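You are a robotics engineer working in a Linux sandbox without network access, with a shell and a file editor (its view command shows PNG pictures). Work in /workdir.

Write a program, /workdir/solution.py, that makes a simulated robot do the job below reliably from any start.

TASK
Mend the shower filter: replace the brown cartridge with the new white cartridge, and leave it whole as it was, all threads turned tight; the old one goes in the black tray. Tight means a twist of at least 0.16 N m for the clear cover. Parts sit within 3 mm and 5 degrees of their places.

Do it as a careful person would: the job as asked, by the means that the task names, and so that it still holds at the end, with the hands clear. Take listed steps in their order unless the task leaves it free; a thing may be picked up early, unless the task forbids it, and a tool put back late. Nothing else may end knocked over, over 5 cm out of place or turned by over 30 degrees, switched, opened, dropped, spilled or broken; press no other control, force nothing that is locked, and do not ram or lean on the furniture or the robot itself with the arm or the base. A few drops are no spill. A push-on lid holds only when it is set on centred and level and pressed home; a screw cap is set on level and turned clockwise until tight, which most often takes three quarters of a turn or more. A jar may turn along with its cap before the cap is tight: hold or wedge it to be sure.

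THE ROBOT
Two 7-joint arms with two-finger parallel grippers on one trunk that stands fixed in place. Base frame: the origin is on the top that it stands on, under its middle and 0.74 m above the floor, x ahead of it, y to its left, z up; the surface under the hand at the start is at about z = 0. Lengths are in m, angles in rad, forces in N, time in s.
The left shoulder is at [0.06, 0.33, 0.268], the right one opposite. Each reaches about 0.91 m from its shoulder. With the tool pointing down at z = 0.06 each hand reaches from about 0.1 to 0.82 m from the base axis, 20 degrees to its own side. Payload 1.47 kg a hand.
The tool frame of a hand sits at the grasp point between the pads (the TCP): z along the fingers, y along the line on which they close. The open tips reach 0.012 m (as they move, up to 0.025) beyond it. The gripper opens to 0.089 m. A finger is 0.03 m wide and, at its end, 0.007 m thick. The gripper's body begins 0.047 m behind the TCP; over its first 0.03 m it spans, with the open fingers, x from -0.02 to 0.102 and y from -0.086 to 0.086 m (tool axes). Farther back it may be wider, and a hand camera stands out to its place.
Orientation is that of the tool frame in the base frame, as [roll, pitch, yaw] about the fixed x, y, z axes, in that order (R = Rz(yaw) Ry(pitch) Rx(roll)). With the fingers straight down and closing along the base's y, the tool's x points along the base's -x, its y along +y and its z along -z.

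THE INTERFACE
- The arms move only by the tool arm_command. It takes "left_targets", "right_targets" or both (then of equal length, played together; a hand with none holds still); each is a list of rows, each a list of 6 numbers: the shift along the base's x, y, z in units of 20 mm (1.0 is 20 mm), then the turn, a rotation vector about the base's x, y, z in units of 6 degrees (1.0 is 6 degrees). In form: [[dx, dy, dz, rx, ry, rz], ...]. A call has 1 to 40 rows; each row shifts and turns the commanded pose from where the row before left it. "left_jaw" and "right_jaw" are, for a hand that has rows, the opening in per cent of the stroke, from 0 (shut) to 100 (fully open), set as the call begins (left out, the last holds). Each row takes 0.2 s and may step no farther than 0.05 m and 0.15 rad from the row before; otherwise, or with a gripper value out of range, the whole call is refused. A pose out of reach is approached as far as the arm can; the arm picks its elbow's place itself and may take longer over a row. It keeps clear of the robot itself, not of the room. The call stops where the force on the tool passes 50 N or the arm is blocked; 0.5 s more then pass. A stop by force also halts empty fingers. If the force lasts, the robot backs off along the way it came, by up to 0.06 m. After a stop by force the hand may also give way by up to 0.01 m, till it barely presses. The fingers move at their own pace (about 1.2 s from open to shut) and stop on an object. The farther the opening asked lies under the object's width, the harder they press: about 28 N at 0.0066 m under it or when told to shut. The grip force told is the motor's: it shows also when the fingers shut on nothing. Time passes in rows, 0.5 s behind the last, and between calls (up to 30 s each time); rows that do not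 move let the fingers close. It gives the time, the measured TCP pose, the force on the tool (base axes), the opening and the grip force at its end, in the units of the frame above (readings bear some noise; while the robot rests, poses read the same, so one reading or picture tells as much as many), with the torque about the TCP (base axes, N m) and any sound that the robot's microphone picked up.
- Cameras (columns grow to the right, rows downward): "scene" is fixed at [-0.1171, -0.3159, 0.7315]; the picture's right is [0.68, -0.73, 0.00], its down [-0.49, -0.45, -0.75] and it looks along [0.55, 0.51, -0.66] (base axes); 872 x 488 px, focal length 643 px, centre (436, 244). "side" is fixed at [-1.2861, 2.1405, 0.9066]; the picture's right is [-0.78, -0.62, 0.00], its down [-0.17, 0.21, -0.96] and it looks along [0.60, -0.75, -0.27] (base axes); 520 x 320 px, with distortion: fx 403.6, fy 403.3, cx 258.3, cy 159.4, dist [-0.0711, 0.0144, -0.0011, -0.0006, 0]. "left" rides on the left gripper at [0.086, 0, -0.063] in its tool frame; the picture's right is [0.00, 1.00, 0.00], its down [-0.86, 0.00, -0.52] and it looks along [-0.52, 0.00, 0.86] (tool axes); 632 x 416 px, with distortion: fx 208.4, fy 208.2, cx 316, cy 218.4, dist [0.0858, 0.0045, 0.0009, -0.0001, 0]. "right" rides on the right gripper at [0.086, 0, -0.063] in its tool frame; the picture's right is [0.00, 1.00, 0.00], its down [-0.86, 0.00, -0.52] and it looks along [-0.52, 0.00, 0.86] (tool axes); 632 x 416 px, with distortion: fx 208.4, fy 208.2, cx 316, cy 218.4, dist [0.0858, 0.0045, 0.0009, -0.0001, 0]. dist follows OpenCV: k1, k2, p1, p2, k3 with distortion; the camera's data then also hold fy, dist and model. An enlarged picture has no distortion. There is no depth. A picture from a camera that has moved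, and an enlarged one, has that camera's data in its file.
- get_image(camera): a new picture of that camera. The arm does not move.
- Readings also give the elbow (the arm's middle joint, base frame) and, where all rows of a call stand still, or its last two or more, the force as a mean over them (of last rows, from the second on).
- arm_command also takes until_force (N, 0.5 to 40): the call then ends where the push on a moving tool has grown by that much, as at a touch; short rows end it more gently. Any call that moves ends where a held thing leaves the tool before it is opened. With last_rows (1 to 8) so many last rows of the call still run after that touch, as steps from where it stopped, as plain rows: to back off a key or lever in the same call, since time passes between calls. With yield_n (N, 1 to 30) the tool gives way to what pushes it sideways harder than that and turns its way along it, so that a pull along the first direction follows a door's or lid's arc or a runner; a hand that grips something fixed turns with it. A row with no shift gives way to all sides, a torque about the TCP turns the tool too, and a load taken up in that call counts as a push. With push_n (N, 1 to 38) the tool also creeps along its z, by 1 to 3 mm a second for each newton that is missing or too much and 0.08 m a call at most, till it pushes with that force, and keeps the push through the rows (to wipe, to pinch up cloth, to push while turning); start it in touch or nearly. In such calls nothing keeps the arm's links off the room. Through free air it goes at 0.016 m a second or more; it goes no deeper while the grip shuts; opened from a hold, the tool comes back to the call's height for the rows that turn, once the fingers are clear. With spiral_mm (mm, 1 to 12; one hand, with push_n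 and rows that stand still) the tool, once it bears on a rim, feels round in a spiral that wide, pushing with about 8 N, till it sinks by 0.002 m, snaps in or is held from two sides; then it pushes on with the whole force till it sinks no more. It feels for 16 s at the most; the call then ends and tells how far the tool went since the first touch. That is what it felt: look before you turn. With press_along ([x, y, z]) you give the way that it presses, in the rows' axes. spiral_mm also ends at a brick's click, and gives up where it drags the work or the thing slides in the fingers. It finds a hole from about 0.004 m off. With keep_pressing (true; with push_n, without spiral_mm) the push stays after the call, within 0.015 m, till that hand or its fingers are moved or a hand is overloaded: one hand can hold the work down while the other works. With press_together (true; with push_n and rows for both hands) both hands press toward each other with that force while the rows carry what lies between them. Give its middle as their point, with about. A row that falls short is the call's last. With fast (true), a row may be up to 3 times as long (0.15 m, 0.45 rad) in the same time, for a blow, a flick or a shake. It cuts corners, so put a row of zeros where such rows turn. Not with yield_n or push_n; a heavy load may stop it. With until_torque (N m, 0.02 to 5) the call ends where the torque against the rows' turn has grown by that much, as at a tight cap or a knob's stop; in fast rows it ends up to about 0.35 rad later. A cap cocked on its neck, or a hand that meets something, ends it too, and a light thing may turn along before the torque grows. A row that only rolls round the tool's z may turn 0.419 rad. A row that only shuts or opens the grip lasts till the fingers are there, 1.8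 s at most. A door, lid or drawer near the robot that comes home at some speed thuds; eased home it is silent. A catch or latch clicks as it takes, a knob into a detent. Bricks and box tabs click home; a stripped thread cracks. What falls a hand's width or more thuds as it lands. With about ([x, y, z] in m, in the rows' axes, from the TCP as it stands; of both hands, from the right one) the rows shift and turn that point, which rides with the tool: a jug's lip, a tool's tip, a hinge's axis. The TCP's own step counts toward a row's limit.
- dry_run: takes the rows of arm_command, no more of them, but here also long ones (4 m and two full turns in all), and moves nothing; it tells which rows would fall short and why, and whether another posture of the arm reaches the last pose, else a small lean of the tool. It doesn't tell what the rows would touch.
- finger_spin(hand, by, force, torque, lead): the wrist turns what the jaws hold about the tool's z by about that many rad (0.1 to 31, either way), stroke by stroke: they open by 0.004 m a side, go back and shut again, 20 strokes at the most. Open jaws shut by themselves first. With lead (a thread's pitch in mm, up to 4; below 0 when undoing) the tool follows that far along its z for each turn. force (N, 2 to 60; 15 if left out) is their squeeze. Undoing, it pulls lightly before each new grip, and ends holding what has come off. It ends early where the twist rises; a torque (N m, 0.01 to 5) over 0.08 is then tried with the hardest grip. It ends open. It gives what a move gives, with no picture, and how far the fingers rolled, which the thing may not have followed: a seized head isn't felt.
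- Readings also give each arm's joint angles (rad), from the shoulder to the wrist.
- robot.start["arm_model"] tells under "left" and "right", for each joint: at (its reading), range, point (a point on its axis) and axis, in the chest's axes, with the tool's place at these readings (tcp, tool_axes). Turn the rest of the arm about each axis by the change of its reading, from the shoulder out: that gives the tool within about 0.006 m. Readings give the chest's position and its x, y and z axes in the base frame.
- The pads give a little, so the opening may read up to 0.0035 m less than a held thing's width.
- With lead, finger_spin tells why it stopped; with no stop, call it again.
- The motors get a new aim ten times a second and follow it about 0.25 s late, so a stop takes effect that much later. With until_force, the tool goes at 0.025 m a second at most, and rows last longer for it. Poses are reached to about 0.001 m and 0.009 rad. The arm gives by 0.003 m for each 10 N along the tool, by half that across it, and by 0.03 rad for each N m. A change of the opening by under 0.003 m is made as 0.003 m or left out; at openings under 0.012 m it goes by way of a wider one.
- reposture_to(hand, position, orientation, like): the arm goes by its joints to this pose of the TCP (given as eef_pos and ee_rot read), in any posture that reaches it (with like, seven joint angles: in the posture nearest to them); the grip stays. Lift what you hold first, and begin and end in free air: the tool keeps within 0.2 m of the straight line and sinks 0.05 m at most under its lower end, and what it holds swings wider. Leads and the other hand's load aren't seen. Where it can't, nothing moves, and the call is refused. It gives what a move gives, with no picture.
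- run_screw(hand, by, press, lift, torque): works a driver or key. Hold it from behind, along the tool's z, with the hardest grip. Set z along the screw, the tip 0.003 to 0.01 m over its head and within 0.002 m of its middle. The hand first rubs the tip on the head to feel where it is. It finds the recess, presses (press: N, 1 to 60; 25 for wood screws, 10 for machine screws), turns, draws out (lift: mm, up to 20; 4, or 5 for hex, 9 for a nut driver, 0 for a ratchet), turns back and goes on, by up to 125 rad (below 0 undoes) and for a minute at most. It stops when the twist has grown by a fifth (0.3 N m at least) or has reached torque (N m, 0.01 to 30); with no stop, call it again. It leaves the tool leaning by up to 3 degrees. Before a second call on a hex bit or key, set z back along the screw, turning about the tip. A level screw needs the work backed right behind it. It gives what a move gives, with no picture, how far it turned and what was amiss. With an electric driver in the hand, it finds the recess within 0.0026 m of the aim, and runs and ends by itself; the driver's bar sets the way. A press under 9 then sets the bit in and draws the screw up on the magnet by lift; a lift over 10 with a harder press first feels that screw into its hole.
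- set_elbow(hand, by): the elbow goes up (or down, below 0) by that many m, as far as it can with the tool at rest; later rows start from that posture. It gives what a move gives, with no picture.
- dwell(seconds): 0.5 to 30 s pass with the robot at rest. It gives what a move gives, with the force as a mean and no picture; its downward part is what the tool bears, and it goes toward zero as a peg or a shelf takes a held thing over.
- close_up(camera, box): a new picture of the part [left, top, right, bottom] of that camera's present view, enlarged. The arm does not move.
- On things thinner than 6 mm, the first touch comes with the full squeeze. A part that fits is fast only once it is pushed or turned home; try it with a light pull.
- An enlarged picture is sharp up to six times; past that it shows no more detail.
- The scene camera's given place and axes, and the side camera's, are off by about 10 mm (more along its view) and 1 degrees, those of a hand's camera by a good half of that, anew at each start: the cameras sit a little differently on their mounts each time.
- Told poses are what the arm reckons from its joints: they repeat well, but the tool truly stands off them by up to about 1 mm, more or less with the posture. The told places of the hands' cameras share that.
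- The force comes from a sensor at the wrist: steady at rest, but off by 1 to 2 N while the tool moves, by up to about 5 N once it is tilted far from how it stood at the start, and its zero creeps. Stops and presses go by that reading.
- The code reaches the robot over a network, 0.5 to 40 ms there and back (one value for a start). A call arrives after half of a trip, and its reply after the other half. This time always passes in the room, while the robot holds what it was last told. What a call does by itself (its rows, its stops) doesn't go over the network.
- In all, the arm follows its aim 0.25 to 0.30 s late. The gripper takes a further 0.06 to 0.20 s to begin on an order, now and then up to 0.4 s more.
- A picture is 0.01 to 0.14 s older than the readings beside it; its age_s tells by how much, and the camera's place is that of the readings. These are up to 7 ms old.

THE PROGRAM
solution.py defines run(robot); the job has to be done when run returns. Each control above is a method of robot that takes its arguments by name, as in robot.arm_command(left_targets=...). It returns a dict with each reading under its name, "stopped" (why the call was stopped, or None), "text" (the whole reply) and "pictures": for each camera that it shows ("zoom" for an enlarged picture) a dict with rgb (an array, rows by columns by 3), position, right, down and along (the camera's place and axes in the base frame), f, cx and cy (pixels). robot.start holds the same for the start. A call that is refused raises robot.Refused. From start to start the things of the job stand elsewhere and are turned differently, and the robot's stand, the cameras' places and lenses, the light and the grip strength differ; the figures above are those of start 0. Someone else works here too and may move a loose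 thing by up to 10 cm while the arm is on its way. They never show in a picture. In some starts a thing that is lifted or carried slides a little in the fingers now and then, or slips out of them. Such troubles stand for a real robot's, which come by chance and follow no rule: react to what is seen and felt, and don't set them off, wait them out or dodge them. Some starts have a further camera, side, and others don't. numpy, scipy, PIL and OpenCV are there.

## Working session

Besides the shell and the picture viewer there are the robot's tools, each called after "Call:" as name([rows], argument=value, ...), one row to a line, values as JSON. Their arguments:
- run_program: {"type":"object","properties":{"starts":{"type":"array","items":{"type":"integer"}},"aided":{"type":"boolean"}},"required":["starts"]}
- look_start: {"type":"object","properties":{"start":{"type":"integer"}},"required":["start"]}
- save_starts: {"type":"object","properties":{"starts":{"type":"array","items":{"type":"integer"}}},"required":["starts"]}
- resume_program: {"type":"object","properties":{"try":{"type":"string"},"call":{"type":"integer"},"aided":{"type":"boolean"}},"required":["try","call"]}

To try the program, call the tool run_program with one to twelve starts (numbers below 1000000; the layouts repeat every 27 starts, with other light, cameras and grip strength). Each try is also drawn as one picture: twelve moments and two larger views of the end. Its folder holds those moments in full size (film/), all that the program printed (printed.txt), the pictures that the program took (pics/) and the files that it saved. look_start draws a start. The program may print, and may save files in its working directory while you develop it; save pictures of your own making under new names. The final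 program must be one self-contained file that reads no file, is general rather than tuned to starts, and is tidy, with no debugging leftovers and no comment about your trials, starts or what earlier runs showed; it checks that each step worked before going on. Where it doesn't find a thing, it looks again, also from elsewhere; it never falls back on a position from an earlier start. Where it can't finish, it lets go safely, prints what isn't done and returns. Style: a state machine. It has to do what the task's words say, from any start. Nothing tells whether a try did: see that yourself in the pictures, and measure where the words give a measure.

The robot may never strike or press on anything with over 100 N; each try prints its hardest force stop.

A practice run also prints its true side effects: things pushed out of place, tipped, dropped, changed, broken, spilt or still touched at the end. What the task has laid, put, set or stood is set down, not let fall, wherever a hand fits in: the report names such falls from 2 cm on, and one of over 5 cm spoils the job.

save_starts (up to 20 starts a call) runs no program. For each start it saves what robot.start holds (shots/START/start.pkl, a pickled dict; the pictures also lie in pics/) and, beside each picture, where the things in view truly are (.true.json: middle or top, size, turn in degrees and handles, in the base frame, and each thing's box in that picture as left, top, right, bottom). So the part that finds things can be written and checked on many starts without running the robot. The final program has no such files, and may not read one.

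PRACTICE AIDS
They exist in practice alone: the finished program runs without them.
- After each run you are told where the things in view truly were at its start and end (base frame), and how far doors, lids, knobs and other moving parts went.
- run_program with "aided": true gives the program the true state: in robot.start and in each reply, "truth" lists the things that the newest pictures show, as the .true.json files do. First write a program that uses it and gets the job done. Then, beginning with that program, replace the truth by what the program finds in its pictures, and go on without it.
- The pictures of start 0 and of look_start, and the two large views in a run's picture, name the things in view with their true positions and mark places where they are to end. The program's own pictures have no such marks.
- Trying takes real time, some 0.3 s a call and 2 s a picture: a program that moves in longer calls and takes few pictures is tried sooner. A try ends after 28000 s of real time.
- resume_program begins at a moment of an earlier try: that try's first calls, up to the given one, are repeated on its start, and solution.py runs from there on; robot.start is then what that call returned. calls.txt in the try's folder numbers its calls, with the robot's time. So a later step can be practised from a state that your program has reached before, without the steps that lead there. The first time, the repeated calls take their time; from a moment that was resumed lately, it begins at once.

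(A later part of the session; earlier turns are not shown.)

Call:
run_program(starts=[5423,5424,5425,5426,5427,5428,5429,5430,5431,5432,5433,5434], aided=true)

```text
start 5423: the program ran to its end; ended at 829 s after 587 calls; force stops 0; side effects: none; picture: runs/051_start5423/film.png
truly, at the start (base frame, m): shower filter body middle [0.503, 0.093, 0.024], turned 64.0 degrees; white cartridge middle [0.468, -0.084, 0.054], turned 83.0 degrees; steel sieve middle [0.503, 0.093, 0.087], turned 64.0 degrees; red seal middle [0.503, 0.093, 0.097], turned 64.0 degrees; clear cover middle [0.503, 0.093, 0.078], turned 64.0 degrees; brown cartridge middle [0.503, 0.093, 0.061], turned 64.0 degrees; black tray top [0.487, 0.317, 0.005], turned 58.0 degrees; spares tray middle [0.433, -0.125, 0.008], turned 83.0 degrees; black tray middle [0.487, 0.317, 0.011], turned 58.0 degrees; shower filter leaflet middle [0.181, 0.025, 0.133], turned 91.0 degrees; toy boat middle [0.5, -0.45, 0.018], turned 160.0 degrees
truly, at the end (base frame, m): shower filter body middle [0.513, 0.107, 0.024], turned 93.0 degrees; white cartridge middle [0.512, 0.108, 0.061], turned 79.0 degrees; steel sieve middle [0.513, 0.108, 0.087], turned -172.0 degrees; red seal middle [0.512, 0.108, 0.097], turned 160.0 degrees; clear cover middle [0.513, 0.107, 0.078], turned -172.0 degrees; brown cartridge middle [0.492, 0.32, 0.054], turned 115.0 degrees; black tray top [0.487, 0.317, 0.005], turned 58.0 degrees; folding card middle [0.163, -0.69, 0.132], turned 90.0 degrees; toy boat middle [0.5, -0.45, 0.018], turned 160.0 degrees; black tray middle [0.487, 0.317, 0.011], turned 58.0 degrees
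park: the seal slipped from the fingers
park: the right arm has no clear way
INJECTED drop white cartridge fit/feel/glide [0.5063 0.0973 0.0546]
INJECTED drop sieve fit/bear/glide [0.5091 0.1026 0.0828]
tighten: the cover does not get tight
Done: the cartridge is replaced and the cover tightened with at least 0.26 N m.
SUMMARY calls 587 pictures 127 setbacks {('PARK', 'seal'): 1, ('PARK', 'brown cartridge'): 1, ('TIGHTEN', 'cover'): 1} cpu 77

start 5424: the program ran to its end; ended at 744 s after 509 calls; force stops 0; side effects: none; picture: runs/051_start5424/film.png
truly, at the start (base frame, m): shower filter body middle [0.232, 0.117, 0.024], turned -111.0 degrees; white cartridge middle [0.232, 0.264, 0.054], turned -89.0 degrees; steel sieve middle [0.232, 0.117, 0.087], turned -111.0 degrees; red seal middle [0.232, 0.117, 0.097], turned -111.0 degrees; clear cover middle [0.232, 0.117, 0.078], turned -111.0 degrees; brown cartridge middle [0.232, 0.117, 0.061], turned -111.0 degrees; black tray top [0.221, -0.052, 0.005], turned -80.0 degrees; shower filter leaflet middle [0.551, 0.095, 0.133], turned -98.0 degrees; black tray middle [0.221, -0.052, 0.011], turned -80.0 degrees; spares tray middle [0.261, 0.31, 0.008], turned -89.0 degrees
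truly, at the end (base frame, m): shower filter body middle [0.237, 0.107, 0.024], turned -91.0 degrees; white cartridge middle [0.237, 0.107, 0.061], turned -168.0 degrees; steel sieve middle [0.237, 0.107, 0.087], turned 105.0 degrees; red seal middle [0.237, 0.107, 0.097], turned 133.0 degrees; clear cover middle [0.237, 0.107, 0.078], turned 14.0 degrees; brown cartridge middle [0.221, -0.046, 0.054], turned -58.0 degrees; black tray top [0.221, -0.052, 0.005], turned -80.0 degrees; spares tray middle [0.261, 0.31, 0.008], turned -89.0 degrees; toy boat middle [0.2, 0.65, 0.018], turned -20.0 degrees
INJECTED drop white cartridge fit/bear/glide [0.2372 0.1098 0.0407]
INJECTED drop cover fit/approach/travel/swing [0.3575 0.1506 0.15  ]
fit: the cover slipped from the fingers
Done: the cartridge is replaced and the cover tightened with at least 0.23 N m.
SUMMARY calls 509 pictures 144 setbacks {('FIT', 'cover'): 1} cpu 104

start 5425: the program ran to its end; ended at 782 s after 598 calls; force stops 0; side effects: filter sieve on the floor; picture: runs/051_start5425/film.png
truly, at the start (base frame, m): shower filter body middle [0.231, 0.117, 0.024], turned -41.0 degrees; white cartridge middle [0.291, 0.301, 0.054], turned -82.0 degrees; steel sieve middle [0.231, 0.117, 0.087], turned -41.0 degrees; red seal middle [0.231, 0.117, 0.097], turned -41.0 degrees; clear cover middle [0.231, 0.117, 0.078], turned -41.0 degrees; brown cartridge middle [0.231, 0.117, 0.061], turned -41.0 degrees; black tray top [0.28, -0.052, 0.005], turned -118.0 degrees; spares tray middle [0.314, 0.349, 0.008], turned -82.0 degrees; shower filter leaflet middle [0.595, 0.216, 0.133], turned -85.0 degrees; black tray middle [0.28, -0.052, 0.011], turned -118.0 degrees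; toy boat middle [0.25, 0.7, 0.018], turned -20.0 degrees
truly, at the end (base frame, m): shower filter body middle [0.228, 0.116, 0.024], turned -9.0 degrees; white cartridge middle [0.228, 0.116, 0.061], turned -124.0 degrees; steel sieve middle [-0.253, 0.287, -0.714], turned -171.0 degrees; red seal middle [0.434, 0.033, 0.005], turned 145.0 degrees; clear cover middle [0.394, 0.191, 0.043], turned 39.0 degrees; brown cartridge middle [0.28, -0.055, 0.054], turned 145.0 degrees; black tray top [0.28, -0.052, 0.005], turned -118.0 degrees; spares tray middle [0.314, 0.349, 0.008], turned -82.0 degrees; toy boat middle [0.25, 0.7, 0.018], turned -20.0 degrees
INJECTED drop white cartridge fit/feel/glide [0.2333 0.1128 0.043 ]
INJECTED drop sieve fit/settle/glide [0.2027 0.1086 0.1494]
fit: the sieve slipped from the fingers
search: the sieve is nowhere to be seen
search: the sieve is nowhere to be seen
Not done: the sieve is not fitted; the seal is not fitted; the cover is not fitted; the cover is not tightened.
SUMMARY calls 598 pictures 331 setbacks {('FIT', 'sieve'): 1, ('SEARCH', 'sieve'): 2} cpu 202

start 5426: the program ran to its end; ended at 880 s after 632 calls; force stops 0; side effects: none; picture: runs/051_start5426/film.png
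truly, at the start (base frame, m): shower filter body middle [0.202, 0.118, 0.024], turned -81.0 degrees; white cartridge middle [0.25, 0.275, 0.054], turned -90.0 degrees; steel sieve middle [0.202, 0.118, 0.087], turned -81.0 degrees; red seal middle [0.202, 0.118, 0.097], turned -81.0 degrees; clear cover middle [0.202, 0.118, 0.078], turned -81.0 degrees; brown cartridge middle [0.202, 0.118, 0.061], turned -81.0 degrees; black tray top [0.288, -0.11, 0.005], turned -102.0 degrees; shower filter leaflet middle [0.538, 0.197, 0.133], turned -97.0 degrees; black tray middle [0.288, -0.11, 0.011], turned -102.0 degrees; spares tray middle [0.28, 0.32, 0.008], turned -90.0 degrees; toy boat middle [0.2, 0.65, 0.018], turned -20.0 degrees
truly, at the end (base frame, m): shower filter body middle [0.207, 0.106, 0.024], turned 161.0 degrees; white cartridge middle [0.207, 0.106, 0.061], turned -27.0 degrees; steel sieve middle [0.206, 0.105, 0.087], turned 102.0 degrees; red seal middle [0.206, 0.106, 0.097], turned -115.0 degrees; clear cover middle [0.207, 0.106, 0.078], turned -159.0 degrees; brown cartridge middle [0.287, -0.112, 0.054], turned 120.0 degrees; black tray top [0.288, -0.11, 0.005], turned -102.0 degrees; spares tray middle [0.28, 0.32, 0.008], turned -90.0 degrees; toy boat middle [0.2, 0.65, 0.018], turned -20.0 degrees
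INJECTED drop white cartridge fit/approach/travel/swing [0.2502 0.275  0.1501]
fit: the white cartridge slipped from the fingers
INJECTED drop seal fit/settle/glide [0.2234 0.1294 0.1503]
fit: the seal slipped from the fingers
tighten: the cover does not get tight
Done: the cartridge is replaced and the cover tightened with at least 0.21 N m.
SUMMARY calls 632 pictures 206 setbacks {('FIT', 'white cartridge'): 1, ('FIT', 'seal'): 1, ('TIGHTEN', 'cover'): 1} cpu 113

start 5427: the program ran to its end; ended at 877 s after 656 calls; force stops 0; side effects: none; picture: runs/051_start5427/film.png
truly, at the start (base frame, m): shower filter body middle [0.373, 0.172, 0.024], turned -86.0 degrees; white cartridge middle [0.29, 0.33, 0.054], turned -84.0 degrees; steel sieve middle [0.373, 0.172, 0.087], turned -86.0 degrees; red seal middle [0.373, 0.172, 0.097], turned -86.0 degrees; clear cover middle [0.373, 0.172, 0.078], turned -86.0 degrees; brown cartridge middle [0.373, 0.172, 0.061], turned -86.0 degrees; black tray top [0.348, -0.063, 0.005], turned -57.0 degrees; shower filter leaflet middle [0.598, 0.224, 0.133], turned -89.0 degrees; spares tray middle [0.316, 0.377, 0.008], turned -84.0 degrees; black tray middle [0.348, -0.063, 0.011], turned -57.0 degrees; toy boat middle [0.25, 0.7, 0.018], turned -20.0 degrees
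truly, at the end (base frame, m): shower filter body middle [0.379, 0.169, 0.024], turned -63.0 degrees; white cartridge middle [0.379, 0.168, 0.061], turned -113.0 degrees; steel sieve middle [0.379, 0.168, 0.087], turned 54.0 degrees; red seal middle [0.379, 0.168, 0.097], turned 152.0 degrees; clear cover middle [0.379, 0.169, 0.078], turned 56.0 degrees; brown cartridge middle [0.344, -0.057, 0.054], turned 155.0 degrees; black tray top [0.348, -0.063, 0.005], turned -57.0 degrees; spares tray middle [0.316, 0.377, 0.008], turned -84.0 degrees; toy boat middle [0.25, 0.7, 0.018], turned -20.0 degrees
INJECTED drop white cartridge fit/approach/travel/swing [0.2899 0.3293 0.1494]
fit: the white cartridge slipped from the fingers
pick: the white cartridge slipped from the fingers
INJECTED drop sieve fit/settle/glide [0.4019 0.1782 0.15  ]
fit: the sieve slipped from the fingers
Done: the cartridge is replaced and the cover tightened with at least 0.28 N m.
SUMMARY calls 656 pictures 258 setbacks {('FIT', 'white cartridge'): 1, ('PICK', 'white cartridge'): 1, ('FIT', 'sieve'): 1} cpu 144

start 5428: the program ran to its end; ended at 675 s after 456 calls; force stops 0; side effects: filter new is still touched; picture: runs/051_start5428/film.png
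truly, at the start (base frame, m): shower filter body middle [0.551, -0.084, 0.024], turned 95.0 degrees; white cartridge middle [0.465, -0.217, 0.054], turned 91.0 degrees; steel sieve middle [0.551, -0.084, 0.087], turned 95.0 degrees; red seal middle [0.551, -0.084, 0.097], turned 95.0 degrees; clear cover middle [0.551, -0.084, 0.078], turned 95.0 degrees; brown cartridge middle [0.551, -0.084, 0.061], turned 95.0 degrees; black tray top [0.458, 0.118, 0.005], turned 50.0 degrees; shower filter leaflet middle [0.188, 0.018, 0.133], turned 91.0 degrees; black tray middle [0.458, 0.118, 0.011], turned 50.0 degrees; spares tray middle [0.436, -0.263, 0.008], turned 91.0 degrees
truly, at the end (base frame, m): shower filter body middle [0.329, -0.484, 0.284], turned 116.0 degrees; white cartridge middle [0.33, -0.481, 0.344], turned 124.0 degrees; steel sieve middle [0.374, 0.019, 0.005], turned 157.0 degrees; red seal middle [0.432, -0.063, 0.005], turned -133.0 degrees; clear cover middle [0.354, 0.198, 0.043], turned -114.0 degrees; brown cartridge middle [0.457, 0.124, 0.054], turned 56.0 degrees; black tray top [0.458, 0.118, 0.005], turned 50.0 degrees; toy boat middle [0.5, -0.6, 0.018], turned 160.0 degrees; spares tray middle [0.436, -0.263, 0.008], turned 91.0 degrees
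INJECTED drop white cartridge fit/settle/glide [ 0.5534 -0.0821  0.0551]
fit: the white cartridge does not go on
fit: the filter is not at its place
search: the filter is nowhere to be seen
search: the filter is nowhere to be seen
Not done: the white cartridge is not fitted; the sieve is not fitted; the seal is not fitted; the cover is not fitted; the cover is not tightened.
SUMMARY calls 456 pictures 227 setbacks {('FIT', 'white cartridge'): 2, ('SEARCH', 'white cartridge'): 2} cpu 150

start 5429: the program ran to its end; ended at 701 s after 453 calls; force stops 0; side effects: none; picture: runs/051_start5429/film.png
truly, at the start (base frame, m): shower filter body middle [0.346, 0.134, 0.024], turned -95.0 degrees; white cartridge middle [0.241, 0.279, 0.054], turned -90.0 degrees; steel sieve middle [0.346, 0.134, 0.087], turned -95.0 degrees; clear cover middle [0.346, 0.134, 0.078], turned -95.0 degrees; brown cartridge middle [0.346, 0.134, 0.061], turned -95.0 degrees; black tray top [0.212, -0.059, 0.005], turned -76.0 degrees; shower filter leaflet middle [0.537, 0.023, 0.133], turned -85.0 degrees; spares tray middle [0.271, 0.324, 0.008], turned -90.0 degrees; toy boat middle [0.2, 0.65, 0.018], turned -20.0 degrees; black tray middle [0.212, -0.059, 0.011], turned -76.0 degrees
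truly, at the end (base frame, m): shower filter body middle [0.348, 0.131, 0.024], turned -65.0 degrees; white cartridge middle [0.269, 0.068, 0.049], turned 55.0 degrees; steel sieve middle [0.349, 0.013, 0.005], turned -80.0 degrees; red seal middle [0.208, 0.113, 0.005], turned -133.0 degrees; clear cover middle [0.449, 0.313, 0.043], turned 118.0 degrees; brown cartridge middle [0.211, -0.054, 0.054], turned -168.0 degrees; black tray top [0.212, -0.059, 0.005], turned -76.0 degrees; spares tray middle [0.271, 0.324, 0.008], turned -90.0 degrees; toy boat middle [0.2, 0.65, 0.018], turned -20.0 degrees
pick: the white cartridge slipped from the fingers
pick: the white cartridge slipped from the fingers
INJECTED drop white cartridge park/set_down/feel/glide [0.2694 0.0721 0.154 ]
park: the white cartridge slipped from the fingers
park: nothing bears the white cartridge
park: nothing bears the white cartridge
park: nothing bears the white cartridge
park: nothing bears the white cartridge
park: nothing bears the white cartridge
Not done: the white cartridge is not fitted; the sieve is not fitted; the seal is not fitted; the cover is not fitted; the cover is not tightened.
SUMMARY calls 453 pictures 227 setbacks {('PICK', 'white cartridge'): 2, ('PARK', 'white cartridge'): 6} cpu 175

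start 5430: the program ran to its end; ended at 742 s after 541 calls; force stops 0; side effects: none; picture: runs/051_start5430/film.png
truly, at the start (base frame, m): shower filter body middle [0.223, 0.12, 0.024], turned -95.0 degrees; white cartridge middle [0.234, 0.266, 0.054], turned -94.0 degrees; steel sieve middle [0.223, 0.12, 0.087], turned -95.0 degrees; red seal middle [0.223, 0.12, 0.097], turned -95.0 degrees; clear cover middle [0.223, 0.12, 0.078], turned -95.0 degrees; brown cartridge middle [0.223, 0.12, 0.061], turned -95.0 degrees; black tray top [0.257, -0.085, 0.005], turned -95.0 degrees; shower filter leaflet middle [0.552, 0.143, 0.133], turned -101.0 degrees; toy boat middle [0.2, 0.65, 0.018], turned -20.0 degrees; black tray middle [0.257, -0.085, 0.011], turned -95.0 degrees; spares tray middle [0.267, 0.309, 0.008], turned -94.0 degrees
truly, at the end (base frame, m): shower filter body middle [0.228, 0.119, 0.024], turned -34.0 degrees; white cartridge middle [0.229, 0.119, 0.061], turned 81.0 degrees; steel sieve middle [0.229, 0.119, 0.087], turned 46.0 degrees; red seal middle [0.263, 0.192, 0.013], turned 180.0 degrees; clear cover middle [0.127, 0.075, 0.043], turned 53.0 degrees; brown cartridge middle [0.258, -0.081, 0.054], turned 131.0 degrees; black tray top [0.257, -0.085, 0.005], turned -95.0 degrees; spares tray middle [0.267, 0.309, 0.008], turned -94.0 degrees; toy boat middle [0.2, 0.65, 0.018], turned -20.0 degrees
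  REFUSED reposture_to it found no way there; nothing moved [-2.4066860428688583, -1.4311335921597725, -1.1508761833635608, 2.821589885385631, -0.7436868288179107, 2.4684270619557602, -2.664102806874115]
  REFUSED reposture_to it found no way there; nothing moved [-2.552867076132399, -1.3728494438742647, -1.0089432800317235, 2.862853375679746, -0.7582806979143486, 2.375730049102832, -2.850455671381738]
  REFUSED reposture_to it found no way there; nothing moved [-0.6661039811298429, -0.1535592654106795, -1.1500468286416807, 1.2292341593498766, -0.21377708545952084, 1.8449013002867813, 0.7699046049324207]
pick: the left hand has no proper grip on the seal
INJECTED drop seal fit/approach/travel/swing [0.2966 0.0924 0.1507]
fit: the seal slipped from the fingers
pick: the fingers meet something over the seal
pick: the fingers meet something over the seal
pick: the fingers meet something over the seal
pick: the fingers meet something over the seal
pick: the fingers meet something over the seal
Not done: the seal is not fitted; the cover is not fitted; the cover is not tightened.
SUMMARY calls 537 pictures 244 setbacks {('FIT', 'white cartridge'): 1, ('PICK', 'seal'): 6, ('FIT', 'seal'): 1} cpu 127

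start 5431: the program ran to its end; ended at 861 s after 618 calls; force stops 0; side effects: none; picture: runs/051_start5431/film.png
truly, at the start (base frame, m): shower filter body middle [0.296, 0.112, 0.024], turned -69.0 degrees; white cartridge middle [0.246, 0.266, 0.054], turned -87.0 degrees; steel sieve middle [0.296, 0.112, 0.087], turned -69.0 degrees; red seal middle [0.296, 0.112, 0.097], turned -69.0 degrees; clear cover middle [0.296, 0.112, 0.078], turned -69.0 degrees; brown cartridge middle [0.296, 0.112, 0.061], turned -69.0 degrees; black tray top [0.231, -0.105, 0.005], turned -77.0 degrees; shower filter leaflet middle [0.548, 0.14, 0.133], turned -100.0 degrees; spares tray middle [0.274, 0.312, 0.008], turned -87.0 degrees; black tray middle [0.231, -0.105, 0.011], turned -77.0 degrees
truly, at the end (base frame, m): shower filter body middle [0.304, 0.102, 0.024], turned -97.0 degrees; white cartridge middle [0.303, 0.102, 0.061], turned 173.0 degrees; steel sieve middle [0.303, 0.102, 0.087], turned 152.0 degrees; red seal middle [0.303, 0.102, 0.097], turned 157.0 degrees; clear cover middle [0.304, 0.102, 0.078], turned 122.0 degrees; brown cartridge middle [0.231, -0.106, 0.054], turned -118.0 degrees; black tray top [0.231, -0.105, 0.005], turned -77.0 degrees; spares tray middle [0.274, 0.312, 0.008], turned -87.0 degrees; toy boat middle [0.2, 0.65, 0.018], turned -20.0 degrees
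INJECTED drop white cartridge fit/approach/travel/swing [0.2458 0.2656 0.15  ]
fit: the white cartridge slipped from the fingers
pick: the white cartridge slipped from the fingers
INJECTED drop seal fit/bear/glide [0.3015 0.1033 0.1076]
press: the seal stands 4 mm over its seat
tighten: the cover does not get tight
Done: the cartridge is replaced and the cover tightened with at least 0.24 N m.
SUMMARY calls 618 pictures 185 setbacks {('FIT', 'white cartridge'): 1, ('PICK', 'white cartridge'): 1, ('PRESS', 'seal'): 1, ('TIGHTEN', 'cover'): 1} cpu 123

start 5432: the program ran to its end; ended at 835 s after 620 calls; force stops 1, the hardest at 50 N; side effects: none; picture: runs/051_start5432/film.png
truly, at the start (base frame, m): shower filter body middle [0.2, 0.045, 0.024], turned -119.0 degrees; white cartridge middle [0.29, 0.189, 0.054], turned -84.0 degrees; steel sieve middle [0.2, 0.045, 0.087], turned -119.0 degrees; red seal middle [0.2, 0.045, 0.097], turned -119.0 degrees; clear cover middle [0.2, 0.045, 0.078], turned -119.0 degrees; brown cartridge middle [0.2, 0.045, 0.061], turned -119.0 degrees; black tray top [0.305, -0.107, 0.005], turned -89.0 degrees; shower filter leaflet middle [0.595, 0.005, 0.133], turned -83.0 degrees; black tray middle [0.305, -0.107, 0.011], turned -89.0 degrees; spares tray middle [0.315, 0.237, 0.008], turned -84.0 degrees; toy boat middle [0.25, 0.6, 0.018], turned -20.0 degrees
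truly, at the end (base frame, m): shower filter body middle [0.205, 0.039, 0.024], turned -124.0 degrees; white cartridge middle [0.204, 0.039, 0.061], turned -139.0 degrees; steel sieve middle [0.203, 0.039, 0.087], turned -107.0 degrees; red seal middle [0.203, 0.039, 0.097], turned -8.0 degrees; clear cover middle [0.205, 0.039, 0.078], turned -108.0 degrees; brown cartridge middle [0.308, -0.109, 0.054], turned 40.0 degrees; black tray top [0.305, -0.107, 0.005], turned -89.0 degrees; toy boat middle [0.25, 0.6, 0.018], turned -20.0 degrees; spares tray middle [0.315, 0.237, 0.008], turned -84.0 degrees
INJECTED drop white cartridge fit/approach/travel/swing [0.2899 0.1895 0.1502]
fit: the white cartridge slipped from the fingers
INJECTED drop sieve fit/rest [0.1999 0.0449 0.1069]
fit: the sieve slipped from the fingers
pick: the cover slipped from the fingers
Done: the cartridge is replaced and the cover tightened with at least 0.27 N m.
SUMMARY calls 620 pictures 245 setbacks {('FIT', 'white cartridge'): 1, ('FIT', 'sieve'): 1, ('PICK', 'cover'): 1} cpu 149

start 5433: the program ran to its end; ended at 704 s after 493 calls; force stops 0; side effects: none; picture: runs/051_start5433/film.png
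truly, at the start (base frame, m): shower filter body middle [0.31, 0.095, 0.024], turned -74.0 degrees; white cartridge middle [0.243, 0.267, 0.054], turned -86.0 degrees; steel sieve middle [0.31, 0.095, 0.087], turned -74.0 degrees; red seal middle [0.31, 0.095, 0.097], turned -74.0 degrees; clear cover middle [0.31, 0.095, 0.078], turned -74.0 degrees; brown cartridge middle [0.31, 0.095, 0.061], turned -74.0 degrees; black tray top [0.26, -0.075, 0.005], turned -62.0 degrees; shower filter leaflet middle [0.538, 0.122, 0.133], turned -85.0 degrees; spares tray middle [0.27, 0.314, 0.008], turned -86.0 degrees; black tray middle [0.26, -0.075, 0.011], turned -62.0 degrees
truly, at the end (base frame, m): shower filter body middle [0.32, 0.089, 0.024], turned -62.0 degrees; white cartridge middle [0.321, 0.088, 0.061], turned 108.0 degrees; steel sieve middle [0.321, 0.088, 0.087], turned 167.0 degrees; red seal middle [0.321, 0.088, 0.097], turned -35.0 degrees; clear cover middle [0.32, 0.089, 0.078], turned 46.0 degrees; brown cartridge middle [0.263, -0.075, 0.054], turned -76.0 degrees; black tray top [0.26, -0.075, 0.005], turned -62.0 degrees; spares tray middle [0.27, 0.314, 0.008], turned -86.0 degrees; toy boat middle [0.2, 0.65, 0.018], turned -20.0 degrees
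INJECTED drop white cartridge fit/bear/glide [0.3193 0.0888 0.042 ]
INJECTED drop seal fit/settle/glide [0.2945 0.0961 0.1493]
fit: the seal slipped from the fingers
Done: the cartridge is replaced and the cover tightened with at least 0.28 N m.
SUMMARY calls 493 pictures 128 setbacks {('FIT', 'seal'): 1} cpu 74

start 5434: the program ran to its end; ended at 943 s after 743 calls; force stops 0; side effects: none; picture: runs/051_start5434/film.png
truly, at the start (base frame, m): shower filter body middle [0.297, 0.176, 0.024], turned -47.0 degrees; white cartridge middle [0.284, 0.332, 0.054], turned -94.0 degrees; steel sieve middle [0.297, 0.176, 0.087], turned -47.0 degrees; red seal middle [0.297, 0.176, 0.097], turned -47.0 degrees; clear cover middle [0.297, 0.176, 0.078], turned -47.0 degrees; brown cartridge middle [0.297, 0.176, 0.061], turned -47.0 degrees; black tray top [0.281, -0.075, 0.005], turned -99.0 degrees; shower filter leaflet middle [0.598, 0.169, 0.133], turned -83.0 degrees; black tray middle [0.281, -0.075, 0.011], turned -99.0 degrees; spares tray middle [0.317, 0.375, 0.008], turned -94.0 degrees; toy boat middle [0.25, 0.7, 0.018], turned -20.0 degrees
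truly, at the end (base frame, m): shower filter body middle [0.303, 0.17, 0.024], turned -22.0 degrees; white cartridge middle [0.303, 0.17, 0.061], turned -99.0 degrees; steel sieve middle [0.303, 0.17, 0.087], turned -62.0 degrees; red seal middle [0.304, 0.169, 0.097], turned 146.0 degrees; clear cover middle [0.303, 0.17, 0.078], turned 99.0 degrees; brown cartridge middle [0.28, -0.078, 0.054], turned 175.0 degrees; black tray top [0.281, -0.075, 0.005], turned -99.0 degrees; spares tray middle [0.317, 0.375, 0.008], turned -94.0 degrees; toy boat middle [0.25, 0.7, 0.018], turned -20.0 degrees
fit: the white cartridge slipped from the fingers
pick: the white cartridge slipped from the fingers
INJECTED drop white cartridge park/travel/swing [0.2925 0.2086 0.1693]
park: the white cartridge slipped from the fingers
INJECTED drop seal fit/settle/glide [0.3051 0.1512 0.1503]
fit: the seal slipped from the fingers
Done: the cartridge is replaced and the cover tightened with at least 0.24 N m.
SUMMARY calls 743 pictures 338 setbacks {('FIT', 'white cartridge'): 1, ('PICK', 'white cartridge'): 1, ('PARK', 'white cartridge'): 1, ('FIT', 'seal'): 1} cpu 176
```

```bash
cd /workdir/dev; cat g.sh; ./g.sh 051_start5428 "INJECTED" 8 26 | cut -c1-200
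```

```text
#!/bin/bash
# g.sh RUN pattern before after [exclude]
grep -m1 -B$3 -A$4 -E "$2" /workdir/runs/$1/log.txt | sed 's/  */ /g; s/\[ /[/g; s/ \]/]/g; s/\/glide//; s/\/rest//; s/ t [0-9.]* / /; s/ q \[[^]]*\]//; s/: the force on the tool changed//; s/.stopped.: //; s/[a-z_]*\/\([a-z_]*\/[a-z_]*\) /\1 /' | grep -v -E "${5:-close_up}" | cut -c1-150
 T white cartridge [0.554, -0.057, 0.199] 121.0 0
 #204 approach/review/look get_image
 V sift 300 1.16 0.95 0.65 0.46 filte e[-1.4 -0.8] yaw 0
 V sight fit 0.74 filte e[-0.8 -0.2] yaw -0 
 V inspect fit 0.72 0.72 white e[0.1 0.4 -0.7] tilt 0/0 load [-0.0007 0.0004 0.0697] [-0.0038 -0.0076 -1.]
 #207 fit/settle r [0.5536 -0.0829 0.1248] F [-0.5 0.1 -1.] Mz 0.03 w 0.0397 27.1 
INJECTED drop white cartridge fit/settle [0.5534 -0.0821 0.0551]
 #210 fit/settle r [0.5534 -0.0826 0.1251] F [0.9 -0.4 0.] Mz 0.02 w 0.0392 27.7 
 #211 fit/settle r [0.554 -0.0821 0.1252] F [0.3 -0.7 -0.1] Mz 0.01 w 0.0392 28.0 
 #212 fit/feel r [0.5542 -0.0823 0.125] F [0. -0.2 -0.1] Mz 0.02 w 0.0392 27.9 {'row 3 ()'}
 #213 fit r [0.5552 -0.078 0.1191] F [-0.6 0.9 7.1] Mz 0.06 w 0.0392 28.0 {'the right tool went since the first touch': '[0.0009, 0.0042, -0.0058]'}
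 #214 fit/ease r [0.5552 -0.0781 0.1191] F [0.9 1.9 3.7] Mz 0.03 w 0.0392 27.8 
fit: the white cartridge does not go on
STATE recover white cartridge right cpu 50
 #215 back_off/rise r [0.5534 -0.0803 0.2171] F [-0.4 0.4 -4.5] Mz 0.02 w 0.0392 27.8 
STATE fit white cartridge right cpu 50
 #216 fit/travel/swing r [0.5538 -0.0574 0.2199] F [0.1 0.2 -3.9] Mz 0.02 w 0.0392 28.1 
 T shower filter body [0.552, -0.062, 0.124] 116.0 0
 T white cartridge [0.553, -0.059, 0.184] 124.0 4
 #217 approach/review/look get_image
 V sift 300 0.41 0.38 0.38 0.11 filte e[-6.2 -37.] yaw -81
 V sight fit 0.10 filte e[-10.5 -38.3] yaw -83 
 V sight fit 0.09 filte e[-6.5 -13.8] yaw 68 
 V sight fit 0.08 filte e[-7.2 -14.3] yaw 58 
 V sift 14760 0.51 0.50 0.50 0.47 filte e[9.1 17.4] yaw -1
 V sight fit 0.17 filte e[11.1 19.4] yaw -5 
 V sight fit 0.14 filte e[58. 2.1] yaw -89 
```

```bash
cd /workdir/dev; grep -v "^ " ../runs/051_start5429/log.txt | tail -32 | tr '\n' '|' | cut -c1-1500; echo; grep -m1 -B16 -A1 "white cartridge slipped" ../runs/051_start5429/log.txt | cut -c1-200; grep -m1 -B12 -A1 "white cartridge slipped" ../runs/051_start5434/log.txt | cut -c1-200
```

```text
STATE pick white cartridge left cpu 48|pick: the white cartridge slipped from the fingers|STATE recover white cartridge left cpu 48|STATE search white cartridge left cpu 48|STATE pick white cartridge left cpu 79|pick: the white cartridge slipped from the fingers|STATE recover white cartridge left cpu 79|STATE search white cartridge left cpu 79|STATE pick white cartridge left cpu 110|STATE park white cartridge left cpu 112|INJECTED drop white cartridge park/set_down/feel/glide [0.2694 0.0721 0.154 ]|park: the white cartridge slipped from the fingers|STATE recover white cartridge left cpu 116|STATE search white cartridge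 left cpu 116|STATE pick white cartridge left cpu 148|STATE park white cartridge left cpu 150|park: nothing bears the white cartridge|STATE recover white cartridge left cpu 154|STATE park white cartridge left cpu 154|park: nothing bears the white cartridge|STATE recover white cartridge left cpu 158|STATE park white cartridge left cpu 158|park: nothing bears the white cartridge|STATE recover white cartridge left cpu 162|STATE park white cartridge left cpu 163|park: nothing bears the white cartridge|STATE recover white cartridge left cpu 166|STATE park white cartridge left cpu 166|park: nothing bears the white cartridge|STATE finish white cartridge left cpu 171|STATE park white cartridge left cpu 171|Not done: the white cartridge is not fitted; the sieve is not fitted; the seal is not fitted; the cover is not fitted; the cover is not tightened.|

  #189 view_from_above/locate/review/look get_image
      V sift 25 1.42 1.41 1.30 0.74 brown e[ 0.5 -0.6 -0.5] tilt 0/0
  #190 locate/find/sight/look close_up
      V sight fit 0.80 brown e[-0.3  0.  -0.5] tilt 0/0 
STATE pick white cartridge left cpu 48
  #191 pick/approach/travel/swing l t 347.3 [0.2494 0.2783 0.1738] F [1.3 0.5 0.3] Mz 0.02 w 0.026 0.2 q [ 0.3 -0.8  0.   2.8  0.   1.3 -0.1] 
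  #192 approach/spread/jaw/rest l t 348.7 [0.2498 0.2781 0.1737] F [1.1 0.3 0.1] Mz 0.01 w 0.0619 0.1 q [ 0.3 -0.8  0.   2.8  0.   1.3 -0.1] 
  #193 approach/locate/review/look get_image
      V sift 25 0.99 0.60 0.59 white e[ 0.5 -0.1 -0.5] tilt 0/0
  #194 locate/find/sight/look close_up
      V sight fit 0.86 white e[-0.3  0.2 -0.5] tilt 0/0 
  #195 pick/grasp/settle/glide l t 349.8 [0.244  0.2779 0.1734] F [1.2 0.6 0. ] Mz 0.02 w 0.0619 0.0 q [ 0.3 -0.8  0.   2.8  0.   1.3 -0.1] 
  #196 pick/grasp/feel/glide l t 355.2 [0.2438 0.2783 0.0781] F [1.2 0.2 0.3] Mz 0.01 w 0.0619 0.0 q [ 0.3 -0.6  0.   3.   0.   0.9 -0.1] 
  #197 grasp/grip/jaw/rest l t 356.6 [0.2438 0.2784 0.0781] F [1.4 0.7 0.7] Mz 0.01 w 0.0399 28.5 q [ 0.3 -0.6  0.   3.   0.   0.9 -0.1] 
  #198 pick/lift/rise/glide l t 358.1 [0.2441 0.2777 0.1537] F [1.3 0.4 0.2] Mz 0.01 w 0.0 9.6 q [ 0.3 -0.8  0.   2.9  0.   1.2 -0.1] {'stopped': 'row 6 (: the held thing left the tool; '}
  #199 pick/lift/rise/glide r t 360.1 [ 0.3301 -0.4797  0.3809] F [-0.4 -0.5  0.1] Mz 0.02 w 0.0695 0.0 q [-0.5 -0.6 -0.   2.1  0.   1.6  1.1] 
pick: the white cartridge slipped from the fingers
STATE recover white cartridge left cpu 48
  #189 locate/find/sight/look close_up
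      V sight fit 0.87 white e[-0.6 -0.7 -0.5] tilt 0/0 
  #190 pick/grasp/settle/glide l t 323.6 [0.2868 0.3312 0.1735] F [ 0.5 -0.2  0.3] Mz -0.01 w 0.062 0.1 q [ 0.  -0.7 -0.   2.8 -0.   1.2 -0. ] 
  #191 pick/grasp/feel/glide l t 329.2 [0.2865 0.3309 0.0783] F [0.3 0.3 0.1] Mz 0.01 w 0.062 0.0 q [ 0.  -0.4 -0.   2.9 -0.   0.8  0. ] 
  #192 grasp/grip/jaw/rest l t 330.6 [0.2867 0.331  0.0787] F [0.2 0.4 0.3] Mz 0.0 w 0.04 28.2 q [ 0.  -0.4 -0.   2.9 -0.   0.8  0. ] 
  #193 pick/lift/rise/glide l t 333.2 [0.2864 0.3313 0.2237] F [ 0.3 -0.2 -0.2] Mz -0.02 w 0.04 28.1 q [ 0.  -0.7 -0.   2.6 -0.   1.4  0. ] 
      T white cartridge [0.284, 0.331, 0.199] -94.0 0
  #194 pick/lift/inspect/look close_up
      V inspect fit 0.7 0.7 white e[-0.6  0.2 -0.6] tilt 1/0 load [0.0103 0.0003 0.0731] [-0.183  -0.0035 -0.9831]
STATE fit white cartridge left cpu 40
  #195 fit/approach/travel/swing l t 334.9 [0.2894 0.2057 0.225 ] F [-0.1 -0.8  0.2] Mz -0.02 w 0.0 13.5 q [ 0.5 -0.6 -0.   2.5 -0.   1.4  0.1] {'stopped': 'ft handd thing left the tool; the comma', '
  #196 fit/approach/travel/swing r t 336.9 [ 0.33   -0.4805  0.3799] F [-0.4  0.2  0.1] Mz 0.01 w 0.0699 0.0 q [-0.5 -0.5  0.   2.1  0.   1.6  1.1] 
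fit: the white cartridge slipped from the fingers
STATE recover white cartridge left cpu 40
```

```bash
cd /workdir/dev; cat > h.sh <<'E'
#!/bin/bash
# h.sh RUN pattern nth before after [exclude]
f=/workdir/runs/$1/log.txt; n=$(grep -n -E "$2" $f | sed -n "$3p" | cut -d: -f1)
sed -n "$((n-$4)),$((n+$5))p" $f | sed 's/  */ /g; s/\[ /[/g; s/ \]/]/g; s/\/glide//; s/\/rest//; s/ t [0-9.]* / /; s/ q \[[^]]*\]//; s/: the force on the tool changed//; s/.stopped.: //; s/[a-z_]*\/\([a-z_]*\/[a-z_]*\) /\1 /' | grep -v -E "${6:-close_up|get_image|V sift}" | cut -c1-150
E
chmod +x h.sh; ./h.sh 051_start5429 "pick: the white cartridge slipped" 2 9 0; echo; ./h.sh 051_start5427 "pick: the white cartridge slipped" 1 9 0;  echo; ./h.sh 051_start5431 "pick: the white cartridge slipped" 1 9 0; echo; ./h.sh 050_start5422 "pick: the cover slipped" 1 9 0; echo;  ./h.sh 051_start5429 "nothing bears" 1 28 0
```

```text
 #253 spread/jaw l [0.25 0.2895 0.1736] F [1.1 0.5 0.7] Mz 0.0 w 0.0619 0.1 
 V sight fit 0.84 white e[-0.3 0.1 -0.5] tilt 0/0 
 #256 grasp/feel l [0.2503 0.2898 0.0784] F [1.2 0.8 0.2] Mz 0.02 w 0.0619 0.1 
 #257 grip/jaw l [0.2503 0.2899 0.0783] F [1.1 0.4 0.8] Mz 0.01 w 0.0397 27.2 
 #258 lift/rise l [0.2495 0.2897 0.1834] F [1.1 0.7 0.1] Mz 0.01 w 0.0204 1.7 {'row 8 (: the held thing left the tool; '}
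 #259 lift/rise r [0.3301 -0.4797 0.3809] F [-0.8 -0.1 0.2] Mz 0.01 w 0.0695 0.0 
pick: the white cartridge slipped from the fingers

 #272 spread/jaw l [0.426 0.042 0.1744] F [0. -0.1 0.] Mz 0.0 w 0.0623 0.0 
 V sight fit 0.83 white e[0. -1.3 -0.5] tilt 0/0 
 #275 grasp/feel l [0.4261 0.0426 0.0687] F [-0.2 0. 0.1] Mz 0.01 w 0.0623 0.0 
 #276 grip/jaw l [0.4261 0.0426 0.0687] F [-0.3 0. 0.5] Mz 0.01 w 0.04 26.5 
 #277 lift/rise l [0.4257 0.0425 0.1266] F [0.1 0.1 0.1] Mz 0.0 w 0.0195 1.1 {'row 5 (: the held thing left the tool; '}
 #278 lift/rise r [0.3302 -0.4799 0.3797] F [-0.1 0.2 0.1] Mz 0.0 w 0.0704 0.1 
pick: the white cartridge slipped from the fingers

 #253 spread/jaw l [0.2518 0.2682 0.1736] F [0. 0.4 0.3] Mz 0.02 w 0.0616 0.0 
 V sight fit 0.86 white e[0.3 0.4 -0.5] tilt 0/0 
 #256 grasp/feel l [0.2515 0.2681 0.0783] F [0. 0. 0.4] Mz 0.0 w 0.0616 0.1 
 #257 grip/jaw l [0.2516 0.2681 0.0784] F [-0.1 -0.1 1.] Mz 0.0 w 0.0396 28.0 
 #258 lift/rise l [0.2513 0.2683 0.1366] F [0.1 0.1 0.4] Mz 0.0 w 0.0 2.7 {'row 5 (: the held thing left the tool; '}
 #259 lift/rise r [0.3298 -0.48 0.3802] F [0.6 0.5 0.] Mz 0.0 w 0.0704 0.0 
pick: the white cartridge slipped from the fingers

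 T red seal [0.231, 0.106, 0.097] 45.0 0
 V sight fit 0.81 cover e[-1.1 0.6 -0.5] tilt 0/0 
 #513 grasp/feel l [0.3448 0.161 0.062] F [0.4 -0.8 0.1] Mz 0.03 w 0.0799 0.1 
 #514 grip/jaw l [0.3449 0.1611 0.0622] F [0.3 -0.4 0.5] Mz 0.02 w 0.0578 27.2 
 #515 lift/rise l [0.3448 0.1607 0.1813] F [0.2 -0.1 -0.2] Mz -0.01 w 0.0281 1.2 {'row 9 (: the held thing left the tool; ', 'heard': 'thud'}
 #516 lift/rise r [0.3302 -0.48 0.3801] F [0.1 -0.3 0.] Mz -0.01 w 0.07 0.1 
pick: the cover slipped from the fingers

 V sight fit 0.13 white e[18.5 54. 38.2] tilt 129/90 
 V sight fit 0.34 white e[-0.7 136.6 43.4] tilt 143/90 
 V sight fit 0.35 white e[14.6 134.3 46.1] tilt 143/90 
STATE pick white cartridge left cpu 148
 #400 pick/travel/swing l [0.3275 -0.0293 0.173] F [1.3 -0.6 -0.7] Mz 0.05 w 0.0888 0.0 
 #401 spread/jaw l [0.3276 -0.0296 0.173] F [1.2 -0.9 -0.6] Mz 0.05 w 0.0256 0.1 
 V sight fit 0.79 white e[-0.3 -0.3 -1.2] tilt 91/90 
 #404 grasp/feel l [0.3276 -0.0292 0.0368] F [1.1 -0.9 -0.7] Mz 0.03 w 0.0256 0.1 
 #405 grip/jaw l [0.3276 -0.029 0.0365] F [1.3 -0.7 -0.4] Mz 0.06 w 0.0115 28.0 
 #406 lift/rise l [0.3273 -0.0295 0.1885] F [1. -0.7 -1.2] Mz 0.02 w 0.0115 27.8 
 T white cartridge [0.302, 0.016, 0.171] -150.0 90
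 V inspect fit 0.1 0.09 white e[-1. 0.1 -0.] tilt 90/90 load [-0.0841 0.0005 0.0588] [0.9054 -0.0022 -0.4245]
STATE park white cartridge left cpu 150
 #408 travel/swing l [0.2901 0.0341 0.2514] F [0.8 -2.1 -3.3] Mz -0.07 w 0.0115 28.0 
 T white cartridge [0.281, 0.049, 0.198] 86.0 0
 V inspect fit 0.32 0.32 white e[-2.8 6.4 -24.7] tilt 9/0 load [-0.1006 0.0008 0.0822] [0.8306 -0.0045 -0.5569]
 #411 set_down/settle l [0.2744 0.0611 0.2787] F [1.1 -2.1 -2.8] Mz -0.03 w 0.0115 27.5 
 #412 set_down/feel l [0.2742 0.0609 0.1426] F [0.8 -2.2 -2.8] Mz -0.06 w 0.0115 27.5 
 #413 set_down/feel l [0.2741 0.0611 0.1177] F [0.9 -2.4 -2.7] Mz -0.06 w 0.0115 27.6 
park: nothing bears the white cartridge
```

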